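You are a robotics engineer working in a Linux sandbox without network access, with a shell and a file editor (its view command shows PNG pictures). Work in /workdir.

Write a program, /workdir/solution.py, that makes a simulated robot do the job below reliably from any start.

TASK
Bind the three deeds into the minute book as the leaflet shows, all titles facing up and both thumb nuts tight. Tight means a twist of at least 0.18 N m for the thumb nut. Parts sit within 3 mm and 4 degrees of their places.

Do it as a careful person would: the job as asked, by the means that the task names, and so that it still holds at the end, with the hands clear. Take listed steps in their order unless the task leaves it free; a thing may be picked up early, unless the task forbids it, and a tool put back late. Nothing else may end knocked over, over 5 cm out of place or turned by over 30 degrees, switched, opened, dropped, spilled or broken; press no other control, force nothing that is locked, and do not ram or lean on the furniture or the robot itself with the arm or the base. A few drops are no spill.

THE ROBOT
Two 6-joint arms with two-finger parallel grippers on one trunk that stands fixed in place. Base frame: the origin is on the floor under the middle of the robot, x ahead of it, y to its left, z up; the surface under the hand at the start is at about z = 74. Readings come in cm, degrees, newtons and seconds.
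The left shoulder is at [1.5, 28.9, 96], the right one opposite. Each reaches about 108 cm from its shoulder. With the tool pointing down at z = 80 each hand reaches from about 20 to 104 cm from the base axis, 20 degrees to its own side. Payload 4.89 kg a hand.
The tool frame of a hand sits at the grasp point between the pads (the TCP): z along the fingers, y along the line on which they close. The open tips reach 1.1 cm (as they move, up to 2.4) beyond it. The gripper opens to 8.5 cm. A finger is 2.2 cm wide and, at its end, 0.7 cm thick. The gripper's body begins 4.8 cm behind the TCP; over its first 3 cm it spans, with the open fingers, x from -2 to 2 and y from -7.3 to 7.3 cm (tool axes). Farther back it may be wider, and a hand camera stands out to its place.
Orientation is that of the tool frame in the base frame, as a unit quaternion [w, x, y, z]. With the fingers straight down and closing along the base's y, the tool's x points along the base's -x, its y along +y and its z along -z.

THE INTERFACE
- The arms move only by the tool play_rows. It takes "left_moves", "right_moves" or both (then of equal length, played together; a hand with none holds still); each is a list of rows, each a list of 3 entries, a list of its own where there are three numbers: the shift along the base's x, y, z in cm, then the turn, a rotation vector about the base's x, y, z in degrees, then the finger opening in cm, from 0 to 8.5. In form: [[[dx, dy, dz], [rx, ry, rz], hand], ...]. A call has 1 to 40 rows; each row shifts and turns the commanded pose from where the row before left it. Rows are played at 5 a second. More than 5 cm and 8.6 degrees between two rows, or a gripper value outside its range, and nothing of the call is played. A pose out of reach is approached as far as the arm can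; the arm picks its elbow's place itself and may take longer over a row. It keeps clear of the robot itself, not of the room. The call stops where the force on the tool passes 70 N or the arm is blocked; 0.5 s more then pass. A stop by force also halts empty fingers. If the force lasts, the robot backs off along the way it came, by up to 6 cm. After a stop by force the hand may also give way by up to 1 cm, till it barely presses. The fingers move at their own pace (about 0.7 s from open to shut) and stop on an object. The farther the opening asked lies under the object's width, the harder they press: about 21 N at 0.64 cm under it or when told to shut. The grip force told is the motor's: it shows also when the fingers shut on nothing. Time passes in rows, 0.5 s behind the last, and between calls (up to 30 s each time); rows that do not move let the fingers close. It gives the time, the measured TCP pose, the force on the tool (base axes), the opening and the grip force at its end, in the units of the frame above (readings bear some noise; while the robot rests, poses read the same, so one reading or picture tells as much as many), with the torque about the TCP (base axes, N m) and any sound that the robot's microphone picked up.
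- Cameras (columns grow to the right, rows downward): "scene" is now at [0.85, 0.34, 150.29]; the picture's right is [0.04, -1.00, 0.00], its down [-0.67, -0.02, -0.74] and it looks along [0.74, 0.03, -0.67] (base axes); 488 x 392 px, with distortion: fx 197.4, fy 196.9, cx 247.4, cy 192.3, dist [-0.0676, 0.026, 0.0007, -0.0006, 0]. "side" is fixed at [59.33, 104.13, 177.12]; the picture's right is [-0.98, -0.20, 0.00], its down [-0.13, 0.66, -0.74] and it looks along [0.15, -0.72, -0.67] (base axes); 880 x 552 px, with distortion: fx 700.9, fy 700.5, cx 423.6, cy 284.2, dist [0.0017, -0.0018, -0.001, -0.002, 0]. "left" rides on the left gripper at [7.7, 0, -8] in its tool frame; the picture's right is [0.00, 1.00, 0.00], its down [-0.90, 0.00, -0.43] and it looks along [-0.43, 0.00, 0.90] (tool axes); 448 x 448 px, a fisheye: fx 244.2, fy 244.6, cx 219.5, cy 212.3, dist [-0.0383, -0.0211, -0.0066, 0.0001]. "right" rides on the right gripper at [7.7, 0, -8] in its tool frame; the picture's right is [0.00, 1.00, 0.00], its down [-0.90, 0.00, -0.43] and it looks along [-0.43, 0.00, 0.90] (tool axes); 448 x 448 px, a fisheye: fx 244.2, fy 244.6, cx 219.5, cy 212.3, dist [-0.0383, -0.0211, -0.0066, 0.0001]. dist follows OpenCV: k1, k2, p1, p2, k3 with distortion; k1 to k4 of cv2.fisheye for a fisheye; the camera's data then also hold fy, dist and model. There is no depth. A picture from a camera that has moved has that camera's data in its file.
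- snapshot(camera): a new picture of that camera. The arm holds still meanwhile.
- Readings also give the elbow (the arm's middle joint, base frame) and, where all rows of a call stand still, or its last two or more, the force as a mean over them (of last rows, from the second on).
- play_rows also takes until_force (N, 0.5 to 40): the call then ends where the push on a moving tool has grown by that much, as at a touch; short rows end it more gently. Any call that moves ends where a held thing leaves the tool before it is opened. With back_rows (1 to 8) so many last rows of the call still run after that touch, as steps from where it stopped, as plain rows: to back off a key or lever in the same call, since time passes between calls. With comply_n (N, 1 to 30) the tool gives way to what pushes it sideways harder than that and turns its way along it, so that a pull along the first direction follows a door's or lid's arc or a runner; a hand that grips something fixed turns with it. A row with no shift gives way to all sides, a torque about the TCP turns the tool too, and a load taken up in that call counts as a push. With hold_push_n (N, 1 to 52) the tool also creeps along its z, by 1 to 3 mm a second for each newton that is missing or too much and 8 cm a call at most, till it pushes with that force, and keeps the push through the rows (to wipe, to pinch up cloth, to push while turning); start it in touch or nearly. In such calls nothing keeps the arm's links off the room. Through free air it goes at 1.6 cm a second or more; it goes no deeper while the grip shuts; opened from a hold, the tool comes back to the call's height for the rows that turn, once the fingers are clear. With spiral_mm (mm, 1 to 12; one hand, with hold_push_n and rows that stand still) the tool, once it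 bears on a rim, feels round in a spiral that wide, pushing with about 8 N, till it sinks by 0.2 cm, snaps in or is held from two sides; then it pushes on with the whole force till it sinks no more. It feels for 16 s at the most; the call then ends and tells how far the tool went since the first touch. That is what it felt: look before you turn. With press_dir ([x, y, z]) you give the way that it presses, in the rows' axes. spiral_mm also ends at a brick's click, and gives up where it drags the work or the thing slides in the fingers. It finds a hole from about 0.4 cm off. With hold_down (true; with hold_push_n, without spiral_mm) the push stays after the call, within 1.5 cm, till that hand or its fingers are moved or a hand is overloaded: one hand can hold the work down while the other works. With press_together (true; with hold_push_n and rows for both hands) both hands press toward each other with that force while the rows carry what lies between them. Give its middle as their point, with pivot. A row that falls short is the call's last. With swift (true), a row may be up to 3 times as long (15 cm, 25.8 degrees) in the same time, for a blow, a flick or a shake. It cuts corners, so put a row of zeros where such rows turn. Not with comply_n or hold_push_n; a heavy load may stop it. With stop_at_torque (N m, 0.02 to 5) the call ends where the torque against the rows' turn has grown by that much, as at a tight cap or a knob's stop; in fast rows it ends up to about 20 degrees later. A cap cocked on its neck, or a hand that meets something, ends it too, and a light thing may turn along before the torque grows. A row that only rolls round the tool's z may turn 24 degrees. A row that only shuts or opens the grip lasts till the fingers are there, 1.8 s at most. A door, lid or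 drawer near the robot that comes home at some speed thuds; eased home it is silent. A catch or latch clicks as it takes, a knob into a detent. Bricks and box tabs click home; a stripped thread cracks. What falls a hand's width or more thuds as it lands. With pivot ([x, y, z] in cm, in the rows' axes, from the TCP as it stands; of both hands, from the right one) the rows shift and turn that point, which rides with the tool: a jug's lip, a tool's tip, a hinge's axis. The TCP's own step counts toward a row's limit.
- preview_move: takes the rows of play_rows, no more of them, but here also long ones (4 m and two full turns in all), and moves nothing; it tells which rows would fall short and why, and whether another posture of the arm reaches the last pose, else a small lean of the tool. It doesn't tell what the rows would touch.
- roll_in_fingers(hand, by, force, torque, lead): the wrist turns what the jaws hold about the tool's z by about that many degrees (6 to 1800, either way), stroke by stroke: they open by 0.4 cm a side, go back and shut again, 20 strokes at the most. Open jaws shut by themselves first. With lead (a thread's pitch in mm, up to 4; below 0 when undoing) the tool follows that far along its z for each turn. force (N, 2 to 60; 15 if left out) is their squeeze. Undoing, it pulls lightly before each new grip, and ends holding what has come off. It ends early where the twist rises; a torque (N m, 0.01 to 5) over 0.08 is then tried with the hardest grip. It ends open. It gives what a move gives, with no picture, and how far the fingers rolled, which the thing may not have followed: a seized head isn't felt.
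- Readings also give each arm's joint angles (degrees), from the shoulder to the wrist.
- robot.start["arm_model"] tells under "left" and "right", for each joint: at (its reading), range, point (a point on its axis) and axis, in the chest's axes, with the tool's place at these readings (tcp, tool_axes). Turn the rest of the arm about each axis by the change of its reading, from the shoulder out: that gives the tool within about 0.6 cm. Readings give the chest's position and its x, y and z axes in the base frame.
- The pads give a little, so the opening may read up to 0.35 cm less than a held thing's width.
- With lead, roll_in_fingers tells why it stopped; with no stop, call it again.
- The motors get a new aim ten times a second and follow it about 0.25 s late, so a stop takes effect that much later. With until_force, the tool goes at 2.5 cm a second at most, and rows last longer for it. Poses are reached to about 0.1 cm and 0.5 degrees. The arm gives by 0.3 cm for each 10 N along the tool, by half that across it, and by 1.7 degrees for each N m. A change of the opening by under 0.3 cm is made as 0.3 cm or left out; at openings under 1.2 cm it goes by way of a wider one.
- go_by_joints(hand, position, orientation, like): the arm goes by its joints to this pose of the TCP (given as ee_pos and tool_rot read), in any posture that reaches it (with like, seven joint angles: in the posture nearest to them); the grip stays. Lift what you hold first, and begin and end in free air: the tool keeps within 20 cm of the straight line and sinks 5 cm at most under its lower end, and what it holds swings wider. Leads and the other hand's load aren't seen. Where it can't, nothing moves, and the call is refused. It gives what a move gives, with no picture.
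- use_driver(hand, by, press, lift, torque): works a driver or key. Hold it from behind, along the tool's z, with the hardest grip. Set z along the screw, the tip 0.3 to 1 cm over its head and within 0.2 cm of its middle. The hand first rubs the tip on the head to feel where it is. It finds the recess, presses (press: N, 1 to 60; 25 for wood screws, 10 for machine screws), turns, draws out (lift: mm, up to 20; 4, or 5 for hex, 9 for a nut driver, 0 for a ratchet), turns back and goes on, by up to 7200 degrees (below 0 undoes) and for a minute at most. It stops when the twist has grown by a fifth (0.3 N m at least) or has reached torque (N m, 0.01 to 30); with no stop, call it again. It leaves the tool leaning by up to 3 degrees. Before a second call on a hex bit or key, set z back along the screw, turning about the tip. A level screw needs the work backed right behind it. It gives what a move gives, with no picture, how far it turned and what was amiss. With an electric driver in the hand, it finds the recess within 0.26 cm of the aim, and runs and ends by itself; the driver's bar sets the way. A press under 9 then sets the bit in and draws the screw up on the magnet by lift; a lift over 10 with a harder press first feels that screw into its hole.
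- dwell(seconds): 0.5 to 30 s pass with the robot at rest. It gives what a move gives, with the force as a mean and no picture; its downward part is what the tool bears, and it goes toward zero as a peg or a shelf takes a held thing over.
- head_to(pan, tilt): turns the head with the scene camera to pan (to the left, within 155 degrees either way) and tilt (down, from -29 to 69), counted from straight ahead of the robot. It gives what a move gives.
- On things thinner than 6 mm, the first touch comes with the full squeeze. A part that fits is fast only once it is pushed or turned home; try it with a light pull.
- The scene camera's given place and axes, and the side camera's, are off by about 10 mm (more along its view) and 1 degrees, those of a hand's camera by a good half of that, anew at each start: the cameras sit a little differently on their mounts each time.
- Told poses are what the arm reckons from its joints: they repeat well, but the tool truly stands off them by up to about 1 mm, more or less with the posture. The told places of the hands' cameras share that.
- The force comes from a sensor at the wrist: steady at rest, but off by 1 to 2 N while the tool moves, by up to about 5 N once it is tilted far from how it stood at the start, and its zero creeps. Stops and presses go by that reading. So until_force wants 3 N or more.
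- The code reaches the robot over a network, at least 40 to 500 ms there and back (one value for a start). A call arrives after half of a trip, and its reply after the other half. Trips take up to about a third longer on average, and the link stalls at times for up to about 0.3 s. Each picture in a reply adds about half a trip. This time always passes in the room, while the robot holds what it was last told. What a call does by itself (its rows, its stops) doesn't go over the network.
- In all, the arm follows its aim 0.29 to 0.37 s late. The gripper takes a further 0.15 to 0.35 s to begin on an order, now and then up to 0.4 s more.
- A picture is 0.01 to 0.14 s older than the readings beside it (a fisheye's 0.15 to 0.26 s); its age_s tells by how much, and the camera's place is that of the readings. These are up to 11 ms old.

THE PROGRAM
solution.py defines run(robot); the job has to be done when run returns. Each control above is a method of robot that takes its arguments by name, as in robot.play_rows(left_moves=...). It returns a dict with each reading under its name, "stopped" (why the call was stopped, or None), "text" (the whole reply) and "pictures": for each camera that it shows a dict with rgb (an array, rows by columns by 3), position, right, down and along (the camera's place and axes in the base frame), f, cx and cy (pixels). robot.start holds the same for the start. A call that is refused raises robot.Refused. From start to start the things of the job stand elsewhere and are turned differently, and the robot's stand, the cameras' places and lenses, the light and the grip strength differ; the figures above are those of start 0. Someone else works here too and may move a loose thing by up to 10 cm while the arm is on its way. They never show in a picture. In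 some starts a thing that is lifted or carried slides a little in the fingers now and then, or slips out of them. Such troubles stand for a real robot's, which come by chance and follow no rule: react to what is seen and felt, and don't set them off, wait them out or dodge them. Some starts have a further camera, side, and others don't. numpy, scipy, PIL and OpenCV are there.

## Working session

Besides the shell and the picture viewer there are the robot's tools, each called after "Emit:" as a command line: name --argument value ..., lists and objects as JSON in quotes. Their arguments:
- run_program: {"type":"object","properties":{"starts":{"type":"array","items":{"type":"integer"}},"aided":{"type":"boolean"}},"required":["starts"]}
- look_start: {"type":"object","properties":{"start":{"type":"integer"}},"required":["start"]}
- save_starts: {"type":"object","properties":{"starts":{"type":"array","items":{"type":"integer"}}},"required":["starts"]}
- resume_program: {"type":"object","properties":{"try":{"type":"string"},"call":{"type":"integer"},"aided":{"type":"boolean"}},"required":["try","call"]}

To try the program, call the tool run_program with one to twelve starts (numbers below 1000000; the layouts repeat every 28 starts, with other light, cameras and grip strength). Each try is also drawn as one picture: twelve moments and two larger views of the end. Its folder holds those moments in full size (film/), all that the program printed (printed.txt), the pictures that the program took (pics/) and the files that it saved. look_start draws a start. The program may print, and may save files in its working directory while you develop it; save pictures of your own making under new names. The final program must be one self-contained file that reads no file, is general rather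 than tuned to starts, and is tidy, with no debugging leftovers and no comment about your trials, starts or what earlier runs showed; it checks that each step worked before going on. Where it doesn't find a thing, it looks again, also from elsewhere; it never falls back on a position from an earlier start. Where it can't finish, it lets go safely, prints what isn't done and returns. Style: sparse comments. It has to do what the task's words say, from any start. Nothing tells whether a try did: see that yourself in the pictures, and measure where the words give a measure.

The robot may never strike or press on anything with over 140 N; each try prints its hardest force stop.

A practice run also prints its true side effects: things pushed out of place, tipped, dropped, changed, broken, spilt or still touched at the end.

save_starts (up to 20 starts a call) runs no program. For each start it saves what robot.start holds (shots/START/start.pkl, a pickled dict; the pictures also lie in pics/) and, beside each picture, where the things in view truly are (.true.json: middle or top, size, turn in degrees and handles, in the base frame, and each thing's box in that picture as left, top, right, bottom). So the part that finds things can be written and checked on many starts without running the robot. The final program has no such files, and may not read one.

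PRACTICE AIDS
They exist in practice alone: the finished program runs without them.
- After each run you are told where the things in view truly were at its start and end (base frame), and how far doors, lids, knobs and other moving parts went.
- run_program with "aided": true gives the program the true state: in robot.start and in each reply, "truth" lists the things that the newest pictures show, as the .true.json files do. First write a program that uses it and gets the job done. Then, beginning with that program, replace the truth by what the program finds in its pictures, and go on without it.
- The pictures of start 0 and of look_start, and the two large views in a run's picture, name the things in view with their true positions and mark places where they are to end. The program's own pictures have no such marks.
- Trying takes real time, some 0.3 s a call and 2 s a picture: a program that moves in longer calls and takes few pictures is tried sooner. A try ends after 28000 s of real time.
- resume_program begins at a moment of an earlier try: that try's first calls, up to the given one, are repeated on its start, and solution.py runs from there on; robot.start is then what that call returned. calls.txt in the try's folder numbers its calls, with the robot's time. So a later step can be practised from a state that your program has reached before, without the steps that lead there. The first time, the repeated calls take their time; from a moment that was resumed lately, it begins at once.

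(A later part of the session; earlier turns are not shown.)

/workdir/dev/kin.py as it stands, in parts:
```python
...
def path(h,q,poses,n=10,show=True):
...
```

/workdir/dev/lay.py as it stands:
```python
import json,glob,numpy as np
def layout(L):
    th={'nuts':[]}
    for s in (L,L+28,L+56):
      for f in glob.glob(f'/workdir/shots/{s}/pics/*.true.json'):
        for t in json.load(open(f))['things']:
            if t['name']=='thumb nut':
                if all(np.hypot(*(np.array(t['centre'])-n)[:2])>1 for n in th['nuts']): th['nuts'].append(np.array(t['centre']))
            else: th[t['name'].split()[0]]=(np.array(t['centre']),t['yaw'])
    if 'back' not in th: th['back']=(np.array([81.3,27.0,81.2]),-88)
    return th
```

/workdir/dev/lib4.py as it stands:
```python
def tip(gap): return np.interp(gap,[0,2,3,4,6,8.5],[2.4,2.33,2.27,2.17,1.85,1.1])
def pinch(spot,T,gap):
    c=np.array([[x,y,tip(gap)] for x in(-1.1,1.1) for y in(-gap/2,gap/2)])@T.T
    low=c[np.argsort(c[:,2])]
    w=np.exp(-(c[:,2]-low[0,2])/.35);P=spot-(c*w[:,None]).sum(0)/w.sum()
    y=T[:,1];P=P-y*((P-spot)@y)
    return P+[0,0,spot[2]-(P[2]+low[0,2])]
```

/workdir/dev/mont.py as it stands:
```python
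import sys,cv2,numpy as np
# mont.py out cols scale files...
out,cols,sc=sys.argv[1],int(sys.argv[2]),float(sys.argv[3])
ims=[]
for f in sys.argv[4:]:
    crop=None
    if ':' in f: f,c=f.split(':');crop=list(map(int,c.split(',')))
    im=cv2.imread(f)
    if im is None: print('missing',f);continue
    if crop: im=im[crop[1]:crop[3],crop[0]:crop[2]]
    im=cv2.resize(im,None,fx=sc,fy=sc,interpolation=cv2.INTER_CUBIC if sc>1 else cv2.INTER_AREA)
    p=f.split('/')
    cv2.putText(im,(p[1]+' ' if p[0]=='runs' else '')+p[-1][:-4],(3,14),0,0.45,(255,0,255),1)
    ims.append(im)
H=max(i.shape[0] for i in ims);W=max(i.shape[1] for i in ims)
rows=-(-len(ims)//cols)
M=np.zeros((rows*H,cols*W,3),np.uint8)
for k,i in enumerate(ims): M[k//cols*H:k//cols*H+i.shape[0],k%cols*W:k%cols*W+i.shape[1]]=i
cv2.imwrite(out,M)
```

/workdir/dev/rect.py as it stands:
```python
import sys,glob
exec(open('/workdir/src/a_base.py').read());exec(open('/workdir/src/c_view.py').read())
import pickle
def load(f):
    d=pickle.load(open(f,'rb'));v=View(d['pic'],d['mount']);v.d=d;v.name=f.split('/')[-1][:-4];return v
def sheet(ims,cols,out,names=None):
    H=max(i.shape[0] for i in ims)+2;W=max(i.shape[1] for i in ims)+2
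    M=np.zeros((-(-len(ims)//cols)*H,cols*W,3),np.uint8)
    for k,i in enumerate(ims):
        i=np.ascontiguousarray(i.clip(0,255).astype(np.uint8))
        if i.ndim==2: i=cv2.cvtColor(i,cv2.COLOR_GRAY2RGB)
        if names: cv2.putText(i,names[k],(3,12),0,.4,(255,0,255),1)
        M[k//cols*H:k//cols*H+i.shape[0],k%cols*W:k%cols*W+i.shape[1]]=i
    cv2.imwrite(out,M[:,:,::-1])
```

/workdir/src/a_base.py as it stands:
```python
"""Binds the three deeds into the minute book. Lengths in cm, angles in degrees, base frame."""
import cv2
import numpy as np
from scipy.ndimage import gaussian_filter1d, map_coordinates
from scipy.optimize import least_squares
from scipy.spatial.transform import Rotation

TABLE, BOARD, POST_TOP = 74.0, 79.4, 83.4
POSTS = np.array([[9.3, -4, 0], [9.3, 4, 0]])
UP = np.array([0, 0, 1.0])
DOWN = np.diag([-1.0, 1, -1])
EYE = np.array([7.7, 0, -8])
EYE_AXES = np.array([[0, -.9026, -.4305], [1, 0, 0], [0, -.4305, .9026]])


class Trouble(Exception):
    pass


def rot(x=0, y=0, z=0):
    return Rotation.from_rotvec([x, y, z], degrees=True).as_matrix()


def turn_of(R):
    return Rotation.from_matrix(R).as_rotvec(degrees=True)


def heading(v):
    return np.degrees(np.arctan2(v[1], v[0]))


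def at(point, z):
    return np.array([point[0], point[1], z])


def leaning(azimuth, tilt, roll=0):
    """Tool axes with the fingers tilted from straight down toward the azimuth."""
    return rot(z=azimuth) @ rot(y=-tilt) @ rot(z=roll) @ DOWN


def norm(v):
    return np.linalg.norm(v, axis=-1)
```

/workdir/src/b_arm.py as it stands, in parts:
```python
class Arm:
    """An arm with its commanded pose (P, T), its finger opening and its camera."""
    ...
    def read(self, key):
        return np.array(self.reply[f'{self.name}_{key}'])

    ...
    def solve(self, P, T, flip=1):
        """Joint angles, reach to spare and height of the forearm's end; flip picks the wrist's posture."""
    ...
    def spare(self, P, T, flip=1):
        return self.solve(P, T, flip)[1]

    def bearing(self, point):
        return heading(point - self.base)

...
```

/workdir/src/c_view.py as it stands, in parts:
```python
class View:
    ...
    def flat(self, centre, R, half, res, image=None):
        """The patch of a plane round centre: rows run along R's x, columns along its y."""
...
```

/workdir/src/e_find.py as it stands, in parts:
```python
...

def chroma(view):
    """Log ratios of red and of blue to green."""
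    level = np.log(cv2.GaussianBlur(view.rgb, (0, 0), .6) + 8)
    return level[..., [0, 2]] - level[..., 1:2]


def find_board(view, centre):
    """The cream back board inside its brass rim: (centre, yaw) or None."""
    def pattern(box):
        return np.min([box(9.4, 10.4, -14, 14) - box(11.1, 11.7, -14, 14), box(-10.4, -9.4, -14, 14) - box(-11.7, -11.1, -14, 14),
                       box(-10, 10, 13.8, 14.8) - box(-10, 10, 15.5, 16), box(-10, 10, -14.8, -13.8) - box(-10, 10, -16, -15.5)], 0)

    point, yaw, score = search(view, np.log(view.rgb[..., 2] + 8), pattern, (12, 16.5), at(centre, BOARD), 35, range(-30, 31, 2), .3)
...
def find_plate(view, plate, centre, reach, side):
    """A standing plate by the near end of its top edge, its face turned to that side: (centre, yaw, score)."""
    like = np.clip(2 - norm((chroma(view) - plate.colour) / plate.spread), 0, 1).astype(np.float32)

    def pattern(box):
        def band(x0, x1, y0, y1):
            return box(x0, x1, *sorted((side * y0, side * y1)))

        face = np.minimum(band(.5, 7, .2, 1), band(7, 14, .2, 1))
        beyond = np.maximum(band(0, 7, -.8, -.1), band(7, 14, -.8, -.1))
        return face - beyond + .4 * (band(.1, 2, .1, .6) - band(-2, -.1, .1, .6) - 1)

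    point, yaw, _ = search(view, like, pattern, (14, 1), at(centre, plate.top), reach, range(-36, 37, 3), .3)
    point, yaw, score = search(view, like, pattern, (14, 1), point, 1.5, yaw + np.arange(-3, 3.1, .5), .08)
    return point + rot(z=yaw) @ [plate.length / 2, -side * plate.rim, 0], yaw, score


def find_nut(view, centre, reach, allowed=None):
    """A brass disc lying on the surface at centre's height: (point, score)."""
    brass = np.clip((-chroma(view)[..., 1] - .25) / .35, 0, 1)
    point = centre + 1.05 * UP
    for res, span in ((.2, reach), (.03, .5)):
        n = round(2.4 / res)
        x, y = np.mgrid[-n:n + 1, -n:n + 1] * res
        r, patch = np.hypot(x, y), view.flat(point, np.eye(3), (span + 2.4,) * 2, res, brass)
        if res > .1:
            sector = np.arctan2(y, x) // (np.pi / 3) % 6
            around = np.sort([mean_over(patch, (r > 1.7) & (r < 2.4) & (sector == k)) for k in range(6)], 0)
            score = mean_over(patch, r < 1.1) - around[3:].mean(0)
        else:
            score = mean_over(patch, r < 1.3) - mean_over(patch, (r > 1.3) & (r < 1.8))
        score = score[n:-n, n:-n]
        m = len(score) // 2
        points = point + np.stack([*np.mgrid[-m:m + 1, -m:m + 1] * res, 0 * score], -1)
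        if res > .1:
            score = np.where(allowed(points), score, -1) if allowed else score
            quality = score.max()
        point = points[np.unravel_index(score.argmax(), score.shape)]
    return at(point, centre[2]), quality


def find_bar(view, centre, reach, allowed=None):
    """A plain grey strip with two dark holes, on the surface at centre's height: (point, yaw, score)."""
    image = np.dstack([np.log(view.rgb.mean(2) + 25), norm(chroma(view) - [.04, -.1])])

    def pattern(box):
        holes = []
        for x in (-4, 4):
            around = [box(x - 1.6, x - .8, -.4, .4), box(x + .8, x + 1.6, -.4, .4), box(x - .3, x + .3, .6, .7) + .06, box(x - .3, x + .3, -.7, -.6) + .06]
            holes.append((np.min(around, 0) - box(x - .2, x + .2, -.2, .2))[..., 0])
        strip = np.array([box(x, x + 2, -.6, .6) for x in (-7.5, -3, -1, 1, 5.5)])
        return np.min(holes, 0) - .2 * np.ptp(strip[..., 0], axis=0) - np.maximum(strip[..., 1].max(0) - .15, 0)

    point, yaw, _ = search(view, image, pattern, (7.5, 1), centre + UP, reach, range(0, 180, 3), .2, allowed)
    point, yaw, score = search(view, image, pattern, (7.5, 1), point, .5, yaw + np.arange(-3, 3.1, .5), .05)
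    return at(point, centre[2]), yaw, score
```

```bash
cd /workdir && python - <<'E'
s=open('src/e_find.py').read()
s=s.replace('''def chroma(view):
    """Log ratios of red and of blue to green."""
    level = np.log(cv2.GaussianBlur(view.rgb, (0, 0), .6) + 8)
    return level[..., [0, 2]] - level[..., 1:2]
''','''def chroma(view):
    """Log ratios of red and of blue to green, less the camera's colour cast."""
    level = np.log(cv2.GaussianBlur(view.rgb, (0, 0), .6) + 8)
    return level[..., [0, 2]] - level[..., 1:2] - np.float32(view.cast)


def find_cast(view, book):
    """The colour that the grey table round the book has in this camera."""
    patch = view.flat(at(book, TABLE), np.eye(3), (20, 30), .5, chroma(view) + np.float32(view.cast))
    x, y = np.abs(np.mgrid[-40:41, -60:61]) / 2
    return np.median(patch[(norm(patch - [.04, -.1]) < .2) & ((x > 16) | (y > 20))], 0)
''')
s=s.replace("np.minimum(band(.5, 7, .2, 1), band(7, 14, .2, 1))","np.minimum(band(1, 7, .1, 1.6), band(7, 14, .1, 1.6))").replace("(14, 1)","(14, 1.6)")
s=s.replace("(-chroma(view)[..., 1] - .25) / .35","(-chroma(view)[..., 1] - .15) / .35").replace("norm(chroma(view) - [.04, -.1])","norm(chroma(view))")
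open('src/e_find.py','w').write(s)
E
cat > dev/t11.py <<'E'
import sys,time;sys.path.insert(0,'/workdir/dev')
exec(open('/workdir/dev/rect.py').read());exec(open('/workdir/src/d_marks.py').read());exec(open('/workdir/src/e_find.py').read())
from lay import layout
from collections import namedtuple
import os
np.set_printoptions(precision=2,suppress=True,linewidth=200)
Plate=namedtuple('Plate','name length top rim colour spread')
PL=[Plate('yellow',29.7,96,.3,(.16,-.85),(.09,.2)),Plate('blue',29.7,96,.3,(-.27,.36),(.13,.15)),Plate('green',29.7,96,.3,(-.37,-.38),(.14,.14)),Plate('red',30.7,97,-.2,(.85,0),(.22,.14))]
res={};cast={}
for f in sorted(glob.glob('/workdir/runs/022*/v*.pkl')):
    s=int(f.split('/')[-2].split('start')[1]);th=layout(s%28);v=load(f);v.cast=np.zeros(2);book=th['back'][0];h=v.d['hand']
    if (s,h) not in cast: cast[s,h]=find_cast(v,book)
    v.cast=cast[s,h]
    for p in PL:
        k=p.name;c,yaw=th[k];yaw=(yaw+90)%180-90;side=1 if c[1]<book[1] else -1
        if k in f:
            a,y,q=find_plate(v,p,c+[-15,0,0],13,side);print(s,k,'close',(a-c)[:2]@rot(z=yaw)[:2,:2],y-yaw,round(q,2))
        if 'rack' in f or 'over' in f:
          for sd in ((1,-1) if 'over' in f else (1 if h=='right' else -1,)):
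            t=time.time();a,y,q=find_plate(v,p,book+[-14,-sd*36,0],22,sd)
            if sd==side: print(s,k,f[-8:-4],(a-c)[:2]@rot(z=yaw)[:2,:2],y-yaw,round(q,2),round(time.time()-t,1))
            elif q>.2: print(s,k,'      FALSE',a,y,round(q,2))
E
python dev/t11.py | sort -k2,3 -s
```

```text
0 blue close [-0.29 -0.  ] -0.5 0.82
10 blue close [-4.93 -0.1 ] -1.0 0.11
16 blue close [0.99 0.46] 0.0 0.83
17 blue close [0.53 0.24] -0.5 0.84
24 blue close [-0.27  0.19] 0.0 0.77
27 blue close [0.04 0.03] -0.5 0.75
3 blue close [-0.41  0.1 ] 0.0 0.44
5 blue close [-3.53 -0.47] 0.0 0.28
8 blue close [-3.82 -0.08] -1.0 0.24
0 blue over [0.24 1.42] 0.0 0.82 0.1
10 blue over [-1.34  0.37] -0.5 0.83 0.1
16 blue over [-1.01 -0.28] 0.0 0.88 0.1
17 blue over [-0.03  3.09] 0.0 0.85 0.1
19 blue over [0.54 0.44] 0.0 0.91 0.1
24 blue over [-0.97  0.68] 0.0 0.89 0.1
25 blue over [0.19 1.11] -0.5 0.81 0.1
27 blue over [0.4  2.44] 0.0 0.86 0.1
3 blue over [-1.72  1.56] 1.0 0.81 0.1
5 blue over [ 0.4  -0.64] 0.5 0.89 0.1
7 blue over [ 0.31 -0.33] 0.0 0.89 0.1
8 blue over [-0.01 -0.65] -0.5 0.91 0.1
0 blue rack [-0.77  0.04] -0.5 0.94 0.1
10 blue rack [-1.5   0.07] -0.5 0.49 0.1
16 blue rack [1.07 0.41] 0.0 0.94 0.1
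17 blue rack [0.13 0.31] 0.0 0.92 0.1
24 blue rack [-0.97  0.4 ] 0.0 0.74 0.1
27 blue rack [-0.32  0.43] 0.0 0.91 0.1
3 blue rack [-5.36  0.03] 0.0 -0.07 0.1
5 blue rack [-0.4  -0.72] 0.5 0.88 0.1
8 blue rack [-0.73  0.31] 0.0 0.91 0.1
0 green close [0.3 0.5] 0.5 0.86
10 green close [ 0.11 -0.19] -0.5 0.82
16 green close [-0.64 -0.25] 0.0 0.85
17 green close [0.91 0.49] 0.0 0.86
24 green close [ 0.11 -0.37] 0.0 0.8
27 green close [ 1.46 -0.43] 0.5 0.81
3 green close [0.25 0.61] 0.5 0.85
5 green close [0.53 0.28] 0.0 0.85
8 green close [ 0.28 -0.07] 0.0 0.83
0 green over [-0.69  0.48] 0.5 0.84 0.1
10 green over [ 0.04 -0.54] -1.0 0.86 0.1
16 green over [-0.78 -0.87] 0.0 0.89 0.1
17 green over [-0.27  0.53] 0.0 0.8 0.1
19 green over [-0.12 -1.55] -0.5 0.88 0.1
24 green over [-0.32 -0.97] 0.0 0.92 0.1
25 green over [-0.27 -0.34] 0.0 0.92 0.1
27 green over [-0.42 -0.6 ] 1.0 0.81 0.1
3 green over [-0.92  0.14] 0.0 0.9 0.1
5 green over [0.53 0.66] -0.5 0.87 0.1
7 green over [ 0.03 -1.17] 0.0 0.89 0.1
8 green over [-0.08 -0.09] 0.0 0.9 0.1
0 green rack [-0.41  0.5 ] 0.5 0.95 0.1
10 green rack [-0.18 -0.41] -0.5 0.93 0.1
16 green rack [-0.76 -1.01] -0.5 0.93 0.1
17 green rack [-0.05  0.45] 0.0 0.91 0.1
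24 green rack [-0.17 -0.76] 0.5 0.95 0.1
27 green rack [ 0.24 -0.3 ] 1.0 0.6 0.1
3 green rack [-1.   0.3] 0.0 0.92 0.1
5 green rack [0.29 0.33] 0.0 0.94 0.1
8 green rack [-0.62 -0.18] 0.0 0.31 0.1
0 red close [-0.04  0.57] 0.5 0.9
10 red close [-0.15 -0.04] 0.0 0.89
16 red close [-0.82  0.07] 0.5 0.91
17 red close [0.91 0.43] 0.0 0.91
24 red close [-0.14 -0.38] 0.5 0.89
27 red close [ 1.2  -0.46] 0.0 0.86
3 red close [-0.01  0.43] 0.0 0.9
5 red close [0.28 0.29] 0.0 0.92
8 red close [-0.08 -0.17] 0.0 0.87
0 red over [-0.6   0.18] 0.0 0.87 0.1
10 red over [ 0.31 -0.73] -1.5 0.8 0.1
16 red over [-0.62 -1.  ] 0.0 0.81 0.1
17 red over [0.02 0.24] 0.0 0.9 0.1
19 red over [ 0.05 -2.08] 0.0 0.75 0.1
24 red over [-0.23 -1.26] 0.0 0.86 0.1
25 red over [-0.09 -0.41] 0.0 0.9 0.1
27 red over [ 0.09 -1.01] 1.0 0.84 0.1
3 red over [-0.8  -0.07] 0.0 0.87 0.1
5 red over [0.54 0.75] -0.5 0.83 0.1
7 red over [ 0.22 -1.6 ] 0.0 0.86 0.1
8 red over [ 0.01 -0.22] 0.0 0.81 0.1
0 red rack [-0.38  0.33] 0.5 0.87 0.1
10 red rack [-0.04 -0.53] -0.5 0.86 0.1
16 red rack [-0.62 -1.13] -0.5 0.91 0.1
17 red rack [0.26 0.04] -0.5 0.89 0.1
24 red rack [-0.01 -1.06] 0.5 0.91 0.1
27 red rack [ 0.61 -0.85] 0.5 0.9 0.1
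3 red rack [-0.8   0.09] 0.0 0.89 0.1
5 red rack [0.47 0.45] -0.5 0.92 0.1
8 red rack [-0.21 -0.21] 0.0 0.89 0.1
0 yellow close [-0.29 -0.  ] -0.5 0.89
10 yellow close [-0.41 -0.01] 0.0 0.86
16 yellow close [1.   0.27] 0.0 0.85
17 yellow close [0.61 0.31] 0.0 0.87
24 yellow close [-0.05  0.19] 0.0 0.9
27 yellow close [0.04 0.03] -0.5 0.82
3 yellow close [ 0.41 -0.04] 0.0 0.85
5 yellow close [ 0.03 -0.58] 0.5 0.87
8 yellow close [ 0.11 -0.13] -0.5 0.76
0 yellow over [0.23 1.72] 0.0 0.81 0.1
10 yellow over [-1.34  0.72] 0.0 0.88 0.1
16 yellow over [-1.18 -0.23] 0.0 0.81 0.1
17 yellow over [-0.55  3.85] 0.5 0.77 0.1
19 yellow over [0.64 0.65] 0.5 0.87 0.1
24 yellow over [-0.86  1.12] 0.5 0.85 0.1
25 yellow over [3.85 1.58] -0.5 0.75 0.1
27 yellow over [-0.2   3.04] -0.5 0.79 0.1
3 yellow over [-1.35  1.87] 1.5 0.88 0.1
5 yellow over [ 0.45 -0.87] 0.5 0.88 0.1
7 yellow over [-0.26 -0.45] 0.0 0.81 0.1
8 yellow over [ 0.1  -0.71] -0.5 0.9 0.1
0 yellow rack [-0.65 -0.04] -0.5 0.93 0.1
10 yellow rack [-0.96  0.17] 0.5 0.91 0.1
16 yellow rack [1.06 0.6 ] -0.5 0.92 0.1
17 yellow rack [0.21 0.12] 0.0 0.91 0.1
24 yellow rack [-0.56  0.44] 0.5 0.93 0.1
27 yellow rack [-0.45  0.54] 0.0 0.9 0.1
3 yellow rack [-0.75  0.27] 0.5 0.91 0.1
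5 yellow rack [-0.2  -0.74] 1.0 0.92 0.1
8 yellow rack [-0.55  0.68] 0.5 0.9 0.1
```

```bash
cd /workdir && python - <<'E'
s=open('src/e_find.py').read()
s=s.replace('''    like = np.clip(2 - norm((chroma(view) - plate.colour) / plate.spread), 0, 1).astype(np.float32)
''','''    colour = chroma(view)
    off = (heading(colour.T).T - plate.hue + 180) % 360 - 180
    like = np.clip(2 - np.abs(off) / plate.spread, 0, 1) * np.clip(norm(colour) / plate.depth - 1, 0, 1)
''')
open('src/e_find.py','w').write(s)
s=open('dev/t11.py').read()
s=s.replace("rim colour spread","rim hue spread depth").replace("(.16,-.85),(.09,.2)","-80,9,.25").replace("(-.27,.36),(.13,.15)","127,25,.06").replace("(-.37,-.38),(.14,.14)","-134,15,.14").replace("(.85,0),(.22,.14)","0,14,.22")
open('dev/t11.py','w').write(s)
E
python dev/t11.py | sort -k2,3 -s | grep -v over | awk '{printf "%s | ", $0} NR%3==0{print ""}'; python dev/t11.py | grep -E "FALSE|over" | awk '{print $(NF-1)}' | sort | head -5
cat > dev/t12.py <<'E'
import sys,time;sys.path.insert(0,'/workdir/dev')
exec(open('/workdir/dev/rect.py').read());exec(open('/workdir/src/d_marks.py').read());exec(open('/workdir/src/e_find.py').read())
from lay import layout
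np.set_printoptions(precision=2,suppress=True,linewidth=200)
cast={}
for f in sorted(glob.glob('/workdir/runs/022*/v*.pkl')):
    s=int(f.split('/')[-2].split('start')[1]);th=layout(s%28);v=load(f);v.cast=np.zeros(2);book=at(th['back'][0],TABLE);h=v.d['hand'];B=rot(z=th['back'][1]+90)
    if (s,h) not in cast: cast[s,h]=find_cast(v,book)
    v.cast=cast[s,h]
    def allowed(p):
        q=(p-book)@B;return (q[...,0]>-25)&(q[...,0]<16)&(np.abs(q[...,1])<56)&((np.abs(q[...,0])>13)|(np.abs(q[...,1])>17))
    if 'table' in f or 'over' in f or 'near' in f:
        t=time.time();a,q=find_nut(v,book,56,allowed);t1=time.time()-t
        e=min([a-n for n in th['nuts']],key=norm)
        t=time.time();b,y,qb=find_bar(v,book+[-14,0,0],30,allowed);t2=time.time()-t
        print(s,v.name,'nut',e[:2],'%.2f'%q,'| bar',(b-th['clamp'][0])[:2],(y-th['clamp'][1]+90)%180-90,'%.2f'%qb,'%.1f %.1f'%(t1,t2))
E
python dev/t12.py
```

```text
0 blue close [-0.67 -0.25] 0.0 0.84 | 10 blue close [-4.55 -0.26] -1.0 0.21 | 16 blue close [0.76 0.35] 0.0 0.89 | 
17 blue close [0.31 0.18] -0.5 0.92 | 24 blue close [-0.35  0.06] -0.5 0.89 | 27 blue close [-0.12 -0.05] -0.5 0.86 | 
3 blue close [-0.5 -0.1] -0.5 0.6 | 5 blue close [11.59 -1.56] -14.0 0.44 | 8 blue close [-3.51 -0.02] 0.0 0.31 | 
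0 blue rack [-0.68 -0.15] 0.0 0.93 0.1 | 10 blue rack [-1.4   0.03] 0.0 0.8 0.1 | 16 blue rack [0.98 0.33] 0.0 0.95 0.1 | 
17 blue rack [0.13 0.09] 0.0 0.92 0.1 | 24 blue rack [-1.03  0.19] -0.5 0.87 0.1 | 27 blue rack [-0.38  0.19] 0.0 0.91 0.1 | 
3 blue rack [-1.3   0.08] 0.5 0.55 0.1 | 5 blue rack [-0.56 -0.8 ] 0.5 0.93 0.1 | 8 blue rack [-0.73  0.17] 0.0 0.92 0.1 | 
24 green       FALSE [ 77.98 -52.12  96.  ] -31.0 0.32 | 27 green       FALSE [ 80.96 -43.87  96.  ] -39.0 0.35 | 3 green       FALSE [ 80.42 -43.8   96.  ] -39.0 0.36 | 
3 green       FALSE [ 76.96 -48.31  96.  ] -33.0 0.26 | 5 green       FALSE [ 78.81 -42.27  96.  ] -38.0 0.32 | 7 green       FALSE [ 81.46 -44.66  96.  ] -39.0 0.27 | 
0 green close [0.23 0.55] 0.5 0.89 | 10 green close [-0.05 -0.11] -0.5 0.85 | 16 green close [-0.72 -0.12] 0.5 0.87 | 
17 green close [0.85 0.57] 0.0 0.89 | 24 green close [ 0.02 -0.25] 0.5 0.83 | 27 green close [ 1.37 -0.35] 0.5 0.84 | 
3 green close [0.09 0.68] 0.5 0.89 | 5 green close [0.45 0.28] 0.0 0.89 | 8 green close [ 0.2  -0.07] 0.0 0.87 | 
0 green rack [-0.47  0.57] 0.5 0.95 0.1 | 10 green rack [-0.26 -0.27] -0.5 0.93 0.1 | 16 green rack [-0.84 -0.8 ] 0.0 0.93 0.1 | 
17 green rack [-0.05  0.53] 0.0 0.93 0.1 | 24 green rack [-0.25 -0.68] 0.5 0.94 0.1 | 27 green rack [ 0.16 -0.25] 1.0 0.7 0.1 | 
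3 green rack [-1.    0.44] 0.0 0.93 0.1 | 5 green rack [0.23 0.48] 0.0 0.94 0.1 | 8 green rack [-0.84 -0.1 ] 0.0 0.53 0.1 | 
16 red       FALSE [105.34   3.42  97.  ] 30.0 0.27 | 0 red close [-0.12  0.57] 0.5 0.94 | 10 red close [-0.23 -0.04] 0.0 0.92 | 
16 red close [-0.83  0.13] 0.5 0.94 | 17 red close [0.89 0.45] 0.0 0.94 | 24 red close [-0.28 -0.32] 0.5 0.93 | 
27 red close [ 1.14 -0.33] 0.5 0.93 | 3 red close [-0.15  0.57] 0.5 0.94 | 5 red close [0.2  0.37] 0.0 0.95 | 
8 red close [-0.2  -0.23] -0.5 0.91 | 0 red rack [-0.39  0.47] 0.5 0.93 0.1 | 10 red rack [-0.12 -0.39] -0.5 0.81 0.1 | 
16 red rack [-0.62 -0.94] 0.0 0.91 0.1 | 17 red rack [0.18 0.24] 0.0 0.92 0.1 | 24 red rack [-0.18 -1.04] 0.0 0.91 0.1 | 
27 red rack [ 0.53 -0.72] 1.0 0.94 0.1 | 3 red rack [-0.8   0.23] 0.0 0.91 0.1 | 5 red rack [0.3  0.64] 0.0 0.91 0.1 | 
8 red rack [-0.29 -0.13] 0.0 0.93 0.1 | 0 yellow close [-0.45 -0.08] -0.5 0.91 | 10 yellow close [-0.49 -0.09] 0.0 0.91 | 
16 yellow close [0.98 0.24] 0.0 0.87 | 17 yellow close [0.45 0.23] 0.0 0.9 | 24 yellow close [-0.05  0.19] 0.0 0.91 | 
27 yellow close [-0.04 -0.1 ] -1.0 0.86 | 3 yellow close [ 0.25 -0.12] 0.0 0.89 | 5 yellow close [-0.05 -0.71] 0.0 0.9 | 
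8 yellow close [ 0.11 -0.21] -0.5 0.82 | 0 yellow rack [-0.73 -0.12] -0.5 0.93 0.1 | 10 yellow rack [-0.94  0.01] 0.5 0.91 0.1 | 
16 yellow rack [0.97 0.46] -0.5 0.91 0.1 | 17 yellow rack [ 0.13 -0.09] -0.5 0.89 0.1 | 24 yellow rack [-0.64  0.33] 0.0 0.92 0.1 | 
27 yellow rack [-0.46  0.4 ] 0.0 0.89 0.1 | 3 yellow rack [-0.85  0.2 ] 0.5 0.9 0.1 | 5 yellow rack [-0.21 -0.88] 1.0 0.9 0.1 | 
8 yellow rack [-0.72  0.49] 0.0 0.9 0.1 | -31.0
-33.0
-38.0
-39.0
-39.0
0 v000over nut [-0.26  1.  ] 0.83 | bar [-0.2   0.53] 1.0 0.45 0.2 1.5
0 v004table nut [-0.66 -0.14] 0.99 | bar [-0.75 -0.32] 0.0 0.37 0.1 1.6
0 v005table nut [-0.49 -0.09] 0.98 | bar [-0.76 -0.02] -0.5 0.41 0.1 1.5
0 v006near nut [-0.58  0.  ] 0.99 | bar [-0.87 -0.06] -0.5 0.44 0.2 1.6
0 v010table nut [-0.42  0.58] 0.98 | bar [-0.11  0.46] -1.0 0.60 0.2 1.6
0 v011table nut [-0.32  0.72] 0.97 | bar [-0.27  0.38] -0.5 0.53 0.2 1.6
0 v012near nut [-0.13  0.61] 1.00 | bar [ 3.85 31.18] -43.0 0.01 0.2 1.7
0 v013near nut [0.09 0.33] 0.53 | bar [-0.05  0.47] 1.0 0.73 0.1 1.6
10 v000over nut [-0.53  0.14] 0.97 | bar [-0.68  0.08] 0.0 0.32 0.2 1.6
10 v004table nut [-0.89  0.06] 0.99 | bar [-0.87  0.15] 0.5 0.63 0.1 1.5
10 v005table nut [-0.79  0.26] 0.98 | bar [-0.68  0.03] 0.5 0.50 0.1 1.5
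10 v006near nut [-0.52  0.06] 1.00 | bar [-0.76  0.19] 0.5 1.06 0.2 1.6
10 v010table nut [-0.79  0.46] 0.89 | bar [-1.05  0.82] -0.5 0.21 0.2 1.6
10 v011table nut [-0.59  0.2 ] 0.91 | bar [-0.82  0.15] 0.0 0.38 0.1 1.6
10 v012near nut [-0.48  0.  ] 1.00 | bar [-0.82  0.32] 0.5 0.42 0.1 1.7
10 v013near nut [-0.18  0.35] 0.96 | bar [-0.46 -0.03] -0.5 0.78 0.2 1.5
16 v000over nut [-0.86 -0.46] 0.99 | bar [-0.94 -0.51] 0.0 0.59 0.1 1.6
16 v004table nut [ 1.04 -0.2 ] 0.95 | bar [ 0.97 -0.4 ] 0.0 0.61 0.1 1.5
16 v005table nut [ 0.57 -0.26] 0.99 | bar [ 0.59 -0.02] 0.0 0.55 0.1 1.6
16 v006near nut [0.69 0.09] 0.97 | bar [ 0.53 -0.06] 0.5 0.73 0.2 1.6
16 v010table nut [-1.29 -0.51] 0.97 | bar [-1.48 -0.86] 0.0 0.82 0.2 1.6
16 v011table nut [-1.06 -0.66] 0.99 | bar [-1.22 -0.86] -0.5 0.84 0.1 1.5
16 v012near nut [-0.81 -0.32] 0.98 | bar [-0.97 -0.6 ] -0.5 1.02 0.2 1.6
16 v013near nut [-0.86 -0.29] 1.00 | bar [-0.97 -0.4 ] 0.0 0.98 0.1 1.5
17 v000over nut [0.32 1.63] 0.94 | bar [0.19 1.06] -1.0 0.26 0.1 1.5
17 v004table nut [0.5  0.74] 0.97 | bar [ -4.18 -31.09] -49.0 0.12 0.2 1.6
17 v005table nut [0.5 0.6] 0.95 | bar [-0.94  3.29] -84.5 0.04 0.1 1.5
17 v006near nut [0.52 0.37] 1.00 | bar [ 17.88 -40.48] -66.0 0.13 0.2 1.6
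17 v010table nut [0.3  2.46] 0.94 | bar [0.1  1.35] -0.5 0.60 0.1 1.6
17 v011table nut [0.35 1.06] 0.90 | bar [0.02 0.82] -0.5 0.41 0.2 1.5
17 v012near nut [-0.07  1.57] 1.00 | bar [  5.58 -40.4 ] 44.0 0.33 0.1 1.5
17 v013near nut [0.24 2.12] 0.95 | bar [-0.07  0.93] -1.0 0.69 0.1 1.5
19 v000over nut [ 0.57 -0.21] 0.92 | bar [ 0.6 -0.5] -1.0 0.24 0.1 1.6
24 v000over nut [-0.6  -0.32] 0.96 | bar [-0.53  0.04] -1.5 0.32 0.2 1.6
24 v004table nut [-0.39  0.31] 0.98 | bar [-0.37  0.49] 0.5 0.68 0.1 1.5
24 v005table nut [-0.34  0.51] 0.98 | bar [-0.32  0.24] -1.5 0.58 0.1 1.5
24 v006near nut [-0.3   0.28] 1.00 | bar [-5.05  6.17] -55.0 0.02 0.1 1.5
24 v007near nut [-0.41  0.09] 0.79 | bar [-0.31  0.19] -1.0 0.87 0.1 1.5
24 v011table nut [-0.6  -0.03] 0.98 | bar [-0.51  0.4 ] -1.5 0.27 0.1 1.5
24 v012table nut [-0.57 -0.29] 0.98 | bar [-0.51 -0.06] -1.5 0.42 0.1 1.5
24 v013near nut [-0.63 -0.14] 0.99 | bar [-0.58  0.29] -1.5 0.49 0.2 1.6
25 v000over nut [-0.27 -0.03] 0.99 | bar [-0.12  0.11] 0.0 0.70 0.1 1.5
27 v000over nut [0.82 0.56] 0.94 | bar [0.61 0.47] 1.0 0.45 0.2 1.5
27 v004table nut [ 0.33 -0.16] 0.90 | bar [ 0.25 -0.25] 0.5 0.29 0.1 1.5
27 v005table nut [-0.09 -0.13] 0.93 | bar [-0.25 -0.15] 0.0 0.32 0.2 1.5
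27 v006near nut [-0.01  0.03] 1.00 | bar [-0.05 -0.2 ] -0.5 0.56 0.2 1.5
27 v010table nut [0.96 1.85] 0.84 | bar [0.75 1.65] -0.5 0.68 0.1 1.5
27 v011table nut [0.82 0.67] 0.85 | bar [0.55 0.62] 0.5 0.64 0.2 1.4
27 v012near nut [0.02 0.21] 0.96 | bar [-0.4   0.15] 0.0 0.27 0.1 1.5
27 v013near nut [0.33 0.3 ] 0.88 | bar [-0.07  0.19] -0.5 0.31 0.2 1.5
3 v000over nut [-0.82  0.64] 0.97 | bar [-0.61  0.82] 1.5 0.40 0.1 1.5
3 v004table nut [-0.32 -0.2 ] 0.97 | bar [-0.26 -0.09] 1.0 0.29 0.1 1.5
3 v005table nut [-0.35 -0.23] 0.96 | bar [-0.37 -0.15] 0.5 0.33 0.1 1.4
3 v006near nut [-0.23 -0.14] 0.99 | bar [-0.23 -0.03] -0.5 0.50 0.1 1.4
3 v010table nut [-0.65  0.93] 0.98 | bar [-0.42  1.25] -0.5 0.41 0.1 1.5
3 v011table nut [-0.9   0.76] 0.98 | bar [-0.67  0.91] 0.0 0.53 0.1 1.5
3 v012near nut [-0.62  0.78] 0.99 | bar [-0.47  1.2 ] 0.5 0.68 0.2 1.5
3 v013near nut [-0.43  1.17] 1.00 | bar [-0.49  0.74] 0.0 0.73 0.1 1.6
5 v000over nut [ 0.58 -0.6 ] 0.97 | bar [ 0.32 -0.08] -1.0 0.28 0.2 1.6
5 v004table nut [-0.13 -1.  ] 0.99 | bar [-0.26 -1.17] 0.5 0.35 0.1 1.6
5 v005table nut [-0.05 -0.91] 0.97 | bar [-0.15 -0.87] -1.5 0.34 0.1 1.6
5 v006near nut [ 0.07 -0.63] 1.00 | bar [-0.15 -0.87] 0.0 0.52 0.2 1.7
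5 v010table nut [ 0.28 -0.2 ] 0.77 | bar [ 0.26 -0.87] -0.5 0.44 0.2 1.6
5 v011table nut [ 0.61 -0.88] 0.79 | bar [ 0.37 -0.46] -1.0 0.52 0.2 1.6
5 v012near nut [ 0.59 -0.14] 0.89 | bar [ 0.66 -0.86] 0.0 0.51 0.1 1.7
5 v013near nut [0.47 0.54] 0.78 | bar [ 0.59 -0.15] 0.0 0.70 0.2 1.6
7 v000over nut [ 0.18 -0.74] 0.95 | bar [ 0.24 -0.71] 1.0 0.15 0.2 1.6
8 v000over nut [ 0.23 -0.17] 0.97 | bar [ 0.14 -0.41] 0.5 0.47 0.2 1.6
8 v004table nut [-0.33 -0.27] 0.97 | bar [-0.29 -0.53] -1.0 0.38 0.2 1.6
8 v005table nut [-0.56 -0.07] 0.98 | bar [-0.39 -0.35] 0.5 0.39 0.2 1.7
8 v006near nut [-0.22 -0.27] 0.99 | bar [-0.13 -0.54] 0.0 0.59 0.1 1.6
8 v010table nut [ 0.17 -0.43] 0.97 | bar [ 0.11 -0.68] -0.5 0.45 0.1 1.6
8 v011table nut [ 0.23 -0.28] 0.98 | bar [ 0.13 -0.57] 0.5 0.72 0.2 1.6
8 v012near nut [ 0.17 -0.32] 1.00 | bar [ 0.1  -0.84] 0.0 0.64 0.1 1.6
8 v013near nut [0.26 0.85] 0.87 | bar [ 0.13 -0.37] -0.5 0.73 0.2 1.6
```

```bash
cd /workdir && python dev/mont.py w/m.png 4 0.9 runs/022_start{10,5,8,3}/v003blue.png runs/022_start17/v012near.png runs/022_start7/v000over.png runs/022_start5/v001rack.png runs/022_start3/v001rack.png
```

```text
(no output)
```

View /workdir/w/m.png

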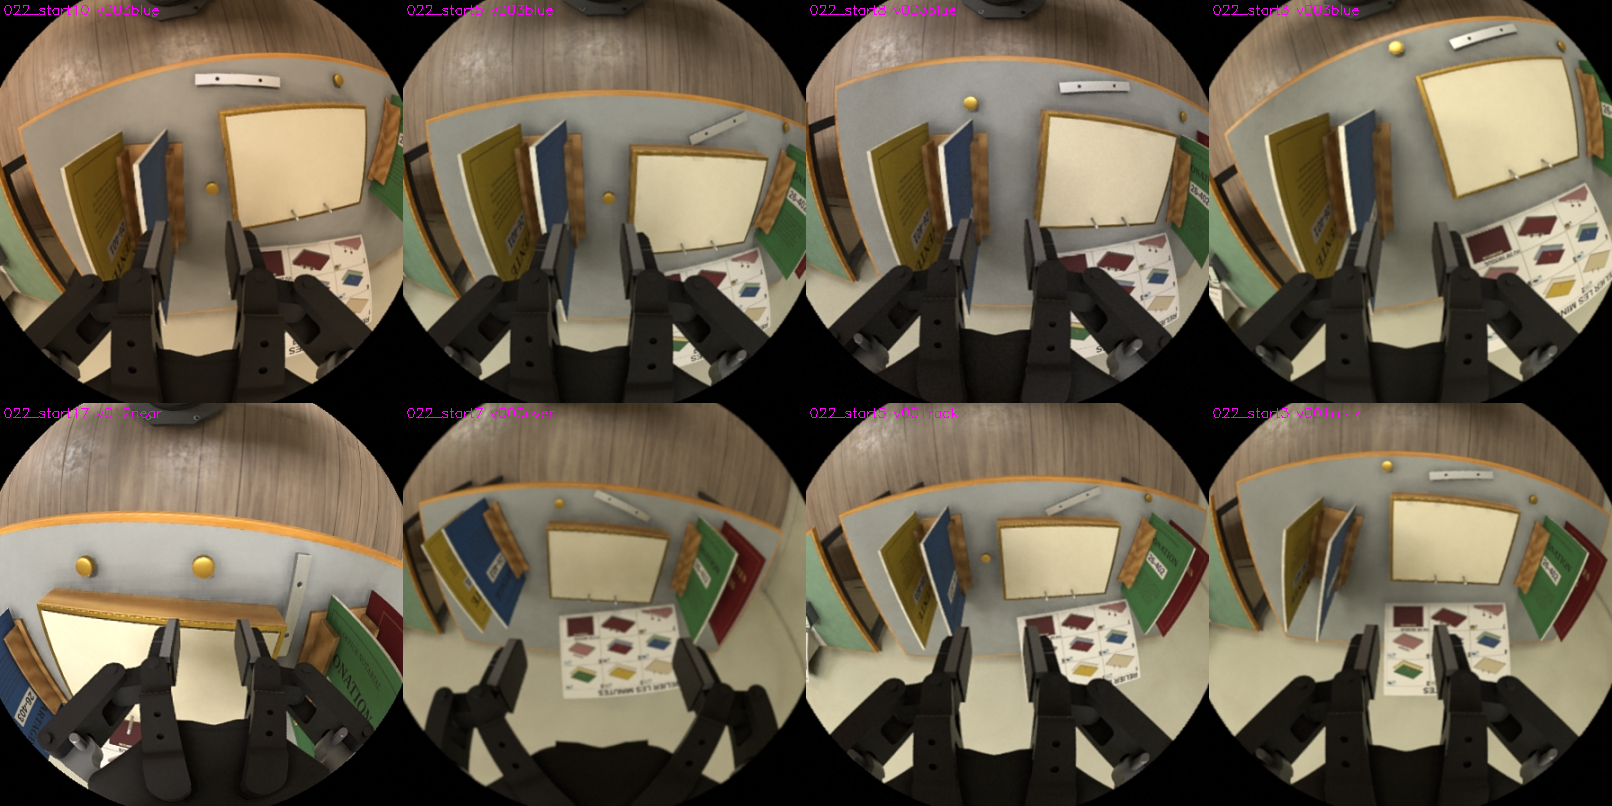

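```bash
cd /workdir && cat > dev/t13.py <<'E'
import sys;sys.path.insert(0,'/workdir/dev')
exec(open('/workdir/src/a_base.py').read());exec(open('/workdir/src/b_arm.py').read());exec(open('/workdir/dev/lib4.py').read())
from lay import layout
import pickle,json,glob
class Rb: start=pickle.load(open('/workdir/shots/0/start.pkl','rb'))
L_,R_=Arm(Rb,'left'),Arm(Rb,'right')
for L in range(28):
    th=layout(L);c,yaw=th['back'];B=rot(z=yaw+90);book=at(c,BOARD);post=book+B@[9.3,0,4]
    out='%2d'%L
    for k,arm in(('yellow',R_),('blue',R_),('green',L_),('red',L_)):
        c,yaw=th[k];yaw=(yaw+90)%180-90;top=97 if k=='red' else 96;best=None
        for al in range(-30,31,2):
            Td=leaning(yaw,al);G=at(c,top)+Td[:,2]
            Tp=B@rot(y=4)@rot(z=-arm.side*al)@rot(y=-90)@rot(z=-90*arm.side)@DOWN
            H=Td.T@(at(c,76.2 if k!='red' else 76.7)-G);P=post+[0,0,1.2]-Tp@H
            s1=arm.spare(G+[0,0,1.5],Td);s2=min(arm.spare(P,Tp,-1),arm.spare(P-[0,0,2],Tp,-1))
            sc=min(s1,s2,2)-.01*abs(al)
            if best is None or sc>best[0]: best=(sc,al,s1,s2)
        out+=' | %s al %3d %5.1f %5.1f'%(k[0],*best[1:])
    best=None
    for lean in range(30,66,5):
        for be in range(0,21,2):
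            T=B@rot(y=-be)@leaning(-90,lean,180);P=pinch(at(post,POST_TOP+.6),T,2)
            s=min(L_.spare(P,T),L_.spare(P-[0,0,2],T));sc=min(s,.8)*10-be*.5-abs(lean-45)*.02
            if best is None or sc>best[0]: best=(sc,lean,be,s,L_.solve(P,T)[0][4:].round())
    out+=' | bar lean %d be %d %.1f %s'%best[1:]
    print(out)
E
python dev/t13.py
```

```text
 0 | y al   0  10.7  14.3 | b al   0   9.3  14.3 | g al   0  10.3  23.9 | r al   0  10.3  24.3 | bar lean 45 be 6 0.8 [99. 45. 90.]
 1 | y al   0   7.5   6.7 | b al   0   4.1   6.7 | g al   0  13.0  33.7 | r al   0  12.7  34.1 | bar lean 45 be 0 6.0 [101.  45.  83.]
 2 | y al  -4   7.4   2.6 | b al  -4   2.3   2.6 | g al   0  11.5  40.9 | r al   0   8.5  41.4 | bar lean 45 be 0 9.3 [100.  46.  74.]
 3 | y al   0   8.1   8.1 | b al   0   2.9   8.1 | g al   0   7.3  32.9 | r al   0   5.9  33.3 | bar lean 45 be 0 4.8 [99. 45. 82.]
 4 | y al   0  18.1  16.0 | b al   0  14.9  16.0 | g al   0   3.1  29.5 | r al   0   3.8  29.9 | bar lean 45 be 0 4.2 [102.  45.  88.]
 5 | y al   0   0.9   1.2 | b al   4  -0.2  -0.1 | g al   0   7.9  29.3 | r al   0   5.0  29.8 | bar lean 45 be 0 1.3 [90. 45. 83.]
 6 | y al   0  12.6   5.3 | b al   0  10.6   5.3 | g al   0  10.6  31.6 | r al   0   9.9  32.1 | bar lean 45 be 0 1.6 [87. 46. 79.]
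 7 | y al  -2   9.1   2.1 | b al  -2   8.4   2.1 | g al   0   9.4  32.1 | r al   0   7.8  32.6 | bar lean 45 be 2 1.3 [86. 46. 75.]
 8 | y al   0   1.7   1.7 | b al   4   0.1   0.2 | g al   0  13.0  41.2 | r al   0  13.4  41.7 | bar lean 45 be 0 10.5 [103.  46.  75.]
 9 | y al  -4  10.2   2.2 | b al  -4   4.8   2.2 | g al   0   2.4  35.5 | r al  10   2.0  34.1 | bar lean 45 be 0 4.3 [92. 46. 75.]
10 | y al   0   3.2   3.5 | b al   6   1.0   1.2 | g al   0  13.1  35.1 | r al   0   8.2  35.6 | bar lean 45 be 0 5.8 [98. 46. 79.]
11 | y al   0   7.4   7.8 | b al   0   6.3   7.8 | g al   0   4.2  27.8 | r al   0   2.3  28.2 | bar lean 45 be 2 0.8 [91. 45. 84.]
12 | y al   0  19.4  16.4 | b al   0  15.9  16.4 | g al   0   8.2  25.0 | r al   0   7.3  25.4 | bar lean 55 be 2 0.9 [94. 35. 85.]
13 | y al   0   9.6   2.5 | b al   0   4.1   2.5 | g al   0  13.2  37.0 | r al   0   8.4  37.5 | bar lean 45 be 0 5.9 [95. 46. 75.]
14 | y al   0  11.6  11.6 | b al   0   8.2  11.6 | g al   0  15.5  35.4 | r al   0  15.4  35.8 | bar lean 45 be 0 11.7 [115.  45.  88.]
15 | y al   0   2.3  13.3 | b al   8   2.2  10.5 | g al   0  16.0  29.8 | r al   0  13.5  30.2 | bar lean 45 be 0 5.8 [107.  45.  90.]
16 | y al   0   3.9   2.6 | b al   0   4.2   2.6 | g al   2   2.1  27.5 | r al  10   2.5  26.4 | bar lean 40 be 8 0.8 [94. 49. 81.]
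17 | y al   0   5.4  17.6 | b al   0   5.0  17.6 | g al   0   9.0  26.6 | r al   0   9.9  27.0 | bar lean 45 be 0 2.9 [101.  45.  91.]
18 | y al  -2   2.6   1.9 | b al   4   0.1  -0.1 | g al   0  10.4  31.8 | r al   0   6.9  32.3 | bar lean 45 be 0 2.9 [93. 45. 81.]
19 | y al   0   4.3   2.2 | b al   0   2.9   2.2 | g al   0  13.1  38.3 | r al   0  12.8  38.8 | bar lean 45 be 0 8.0 [100.  46.  77.]
20 | y al   0   5.2   2.5 | b al   2   1.7   1.7 | g al   0   9.4  36.3 | r al   0   9.1  36.8 | bar lean 45 be 0 5.6 [96. 46. 76.]
21 | y al   0  10.1  12.1 | b al   0   7.5  12.1 | g al   0  14.4  32.7 | r al   0  13.6  33.1 | bar lean 45 be 0 9.8 [114.  45.  91.]
22 | y al   0   4.8   4.1 | b al   2   2.8   3.3 | g al   0   2.5  29.0 | r al   2   2.1  29.1 | bar lean 45 be 6 1.2 [93. 45. 79.]
23 | y al   0   5.5   7.3 | b al   2   2.7   6.6 | g al   0   6.4  32.8 | r al   0   5.4  33.3 | bar lean 45 be 0 4.8 [99. 45. 82.]
24 | y al   0   6.3  11.6 | b al   0   3.2  11.6 | g al   0  14.5  27.7 | r al   0  11.9  28.1 | bar lean 45 be 0 2.9 [100.  45.  89.]
25 | y al   0   9.8  17.6 | b al   0  11.3  17.6 | g al   0   8.1  25.0 | r al   0   6.2  25.5 | bar lean 50 be 0 1.0 [94. 40. 89.]
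26 | y al   0  18.6  15.4 | b al   0  15.7  15.4 | g al   0   3.2  28.5 | r al   0   3.1  29.0 | bar lean 45 be 0 2.7 [98. 45. 87.]
27 | y al   6   2.2   7.1 | b al   6   2.1   7.1 | g al   0  11.0  27.6 | r al   0  12.5  28.0 | bar lean 45 be 0 2.1 [97. 45. 88.]
```

```bash
cd /workdir && cat > dev/t14.py <<'E'
import sys;sys.path.insert(0,'/workdir/dev')
exec(open('/workdir/src/a_base.py').read());exec(open('/workdir/src/b_arm.py').read());exec(open('/workdir/dev/lib4.py').read())
from lay import layout
import pickle,json,glob
class Rb: start=pickle.load(open('/workdir/shots/0/start.pkl','rb'))
print([j['range'] for j in Rb.start['arm_model']['left']['joints']] if 'joints' in Rb.start['arm_model']['left'] else Rb.start['arm_model']['left'])
L_,R_=Arm(Rb,'left'),Arm(Rb,'right')
for L in (0,2,5,8,11,12,16,22,25):
    th=layout(L);c,yaw=th['back'];B=rot(z=yaw+90)
    for p in POSTS[:1]:
        p=at(c+B@p,82.85);out='%2d bearing %.0f'%(L,L_.bearing(p))
        for tilt in (35,20):
            out+=' | '+' '.join('%.1f'%L_.spare(pinch(p,leaning(a,tilt),2.5),leaning(a,tilt)) for a in range(-80,61,20))
        print(out, L_.solve(pinch(p,leaning(-10,35),2.5),leaning(-10,35))[0].round())
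E
python dev/t14.py
```

```text
{'at': [18.95, 9.88, 0.0, 84.81, 94.72, 90.03, 18.95], 'range': [[-170.0, 170.0], [-95.0, 112.0], [0.0, 0.0], [2.0, 164.0], [-66.0, 273.0], [-170.0, 170.0], [-175.0, 175.0]], 'point': [[6.0, 42.0, 0.0], [1.52, 28.95, 0.0], [1.52, 28.95, 0.0], [12.67, 38.97, 41.87], [49.62, 26.28, 38.66], [45.5, 14.27, 38.66], [54.96, 11.03, 28.67]], 'axis': [[0.0, 0.0, -1.0], [0.3247, 0.9458, 0.0], [0.0, 0.0, 0.0], [0.3247, 0.9458, 0.0], [-0.3247, -0.9458, 0.0], [0.9458, -0.3247, 0.0005], [-0.0007, -0.0003, 1.0]], 'slides': [False, False, False, False, False, False, False], 'tcp': [54.97, 11.03, 14.47], 'tool_axes': [[-1.0, 0.0, -0.0007], [0.0, 1.0, 0.0003], [0.0007, 0.0003, -1.0]]}
 0 bearing -26 | 0.7 4.1 5.9 6.1 4.7 1.9 -2.0 -6.8 | -2.6 -0.6 0.6 0.8 -0.0 -1.7 -4.1 -6.9 [ 19.  67.   0.  43. 144.  95.   8.]
 2 bearing -12 | 11.8 16.4 19.4 20.8 20.4 18.5 15.2 10.9 | 9.9 12.5 14.4 15.3 15.1 14.0 12.1 9.5 [  1.  47.   0.  84. 165.  85.  -7.]
 5 bearing -13 | 2.0 6.3 9.2 10.4 10.0 8.0 4.8 0.5 | -0.1 2.4 4.2 5.0 4.8 3.7 1.7 -0.9 [  4.  59.   0.  59. 153.  86.  -5.]
 8 bearing -11 | 12.2 16.8 19.9 21.3 21.1 19.2 15.9 11.7 | 10.4 13.0 14.9 15.8 15.7 14.7 12.7 10.1 [  0.  46.   0.  85. 166.  84.  -8.]
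11 bearing -20 | 2.3 6.1 8.4 9.0 8.0 5.6 1.9 -2.7 | -0.5 1.8 3.2 3.6 3.1 1.6 -0.6 -3.4 [ 13.  62.   0.  54. 150.  92.   2.]
12 bearing -27 | 2.1 5.4 7.1 7.1 5.5 2.6 -1.4 -6.3 | -1.3 0.6 1.7 1.8 0.9 -0.8 -3.3 -6.2 [ 21.  65.   0.  46. 146.  96.   9.]
16 bearing -18 | 0.9 4.9 7.4 8.2 7.4 5.1 1.6 -2.9 | -1.7 0.7 2.2 2.8 2.4 1.0 -1.1 -3.8 [ 10.  63.   0.  51. 149.  90.  -0.]
22 bearing -19 | 2.3 6.2 8.6 9.4 8.5 6.1 2.5 -2.0 | -0.4 2.0 3.4 4.0 3.5 2.1 -0.1 -2.8 [ 11.  61.   0.  55. 151.  91.   1.]
25 bearing -28 | 2.6 5.9 7.5 7.6 6.0 3.1 -1.0 -5.8 | -0.8 1.1 2.2 2.3 1.4 -0.4 -2.8 -5.7 [ 22.  64.   0.  48. 147.  97.   9.]
```

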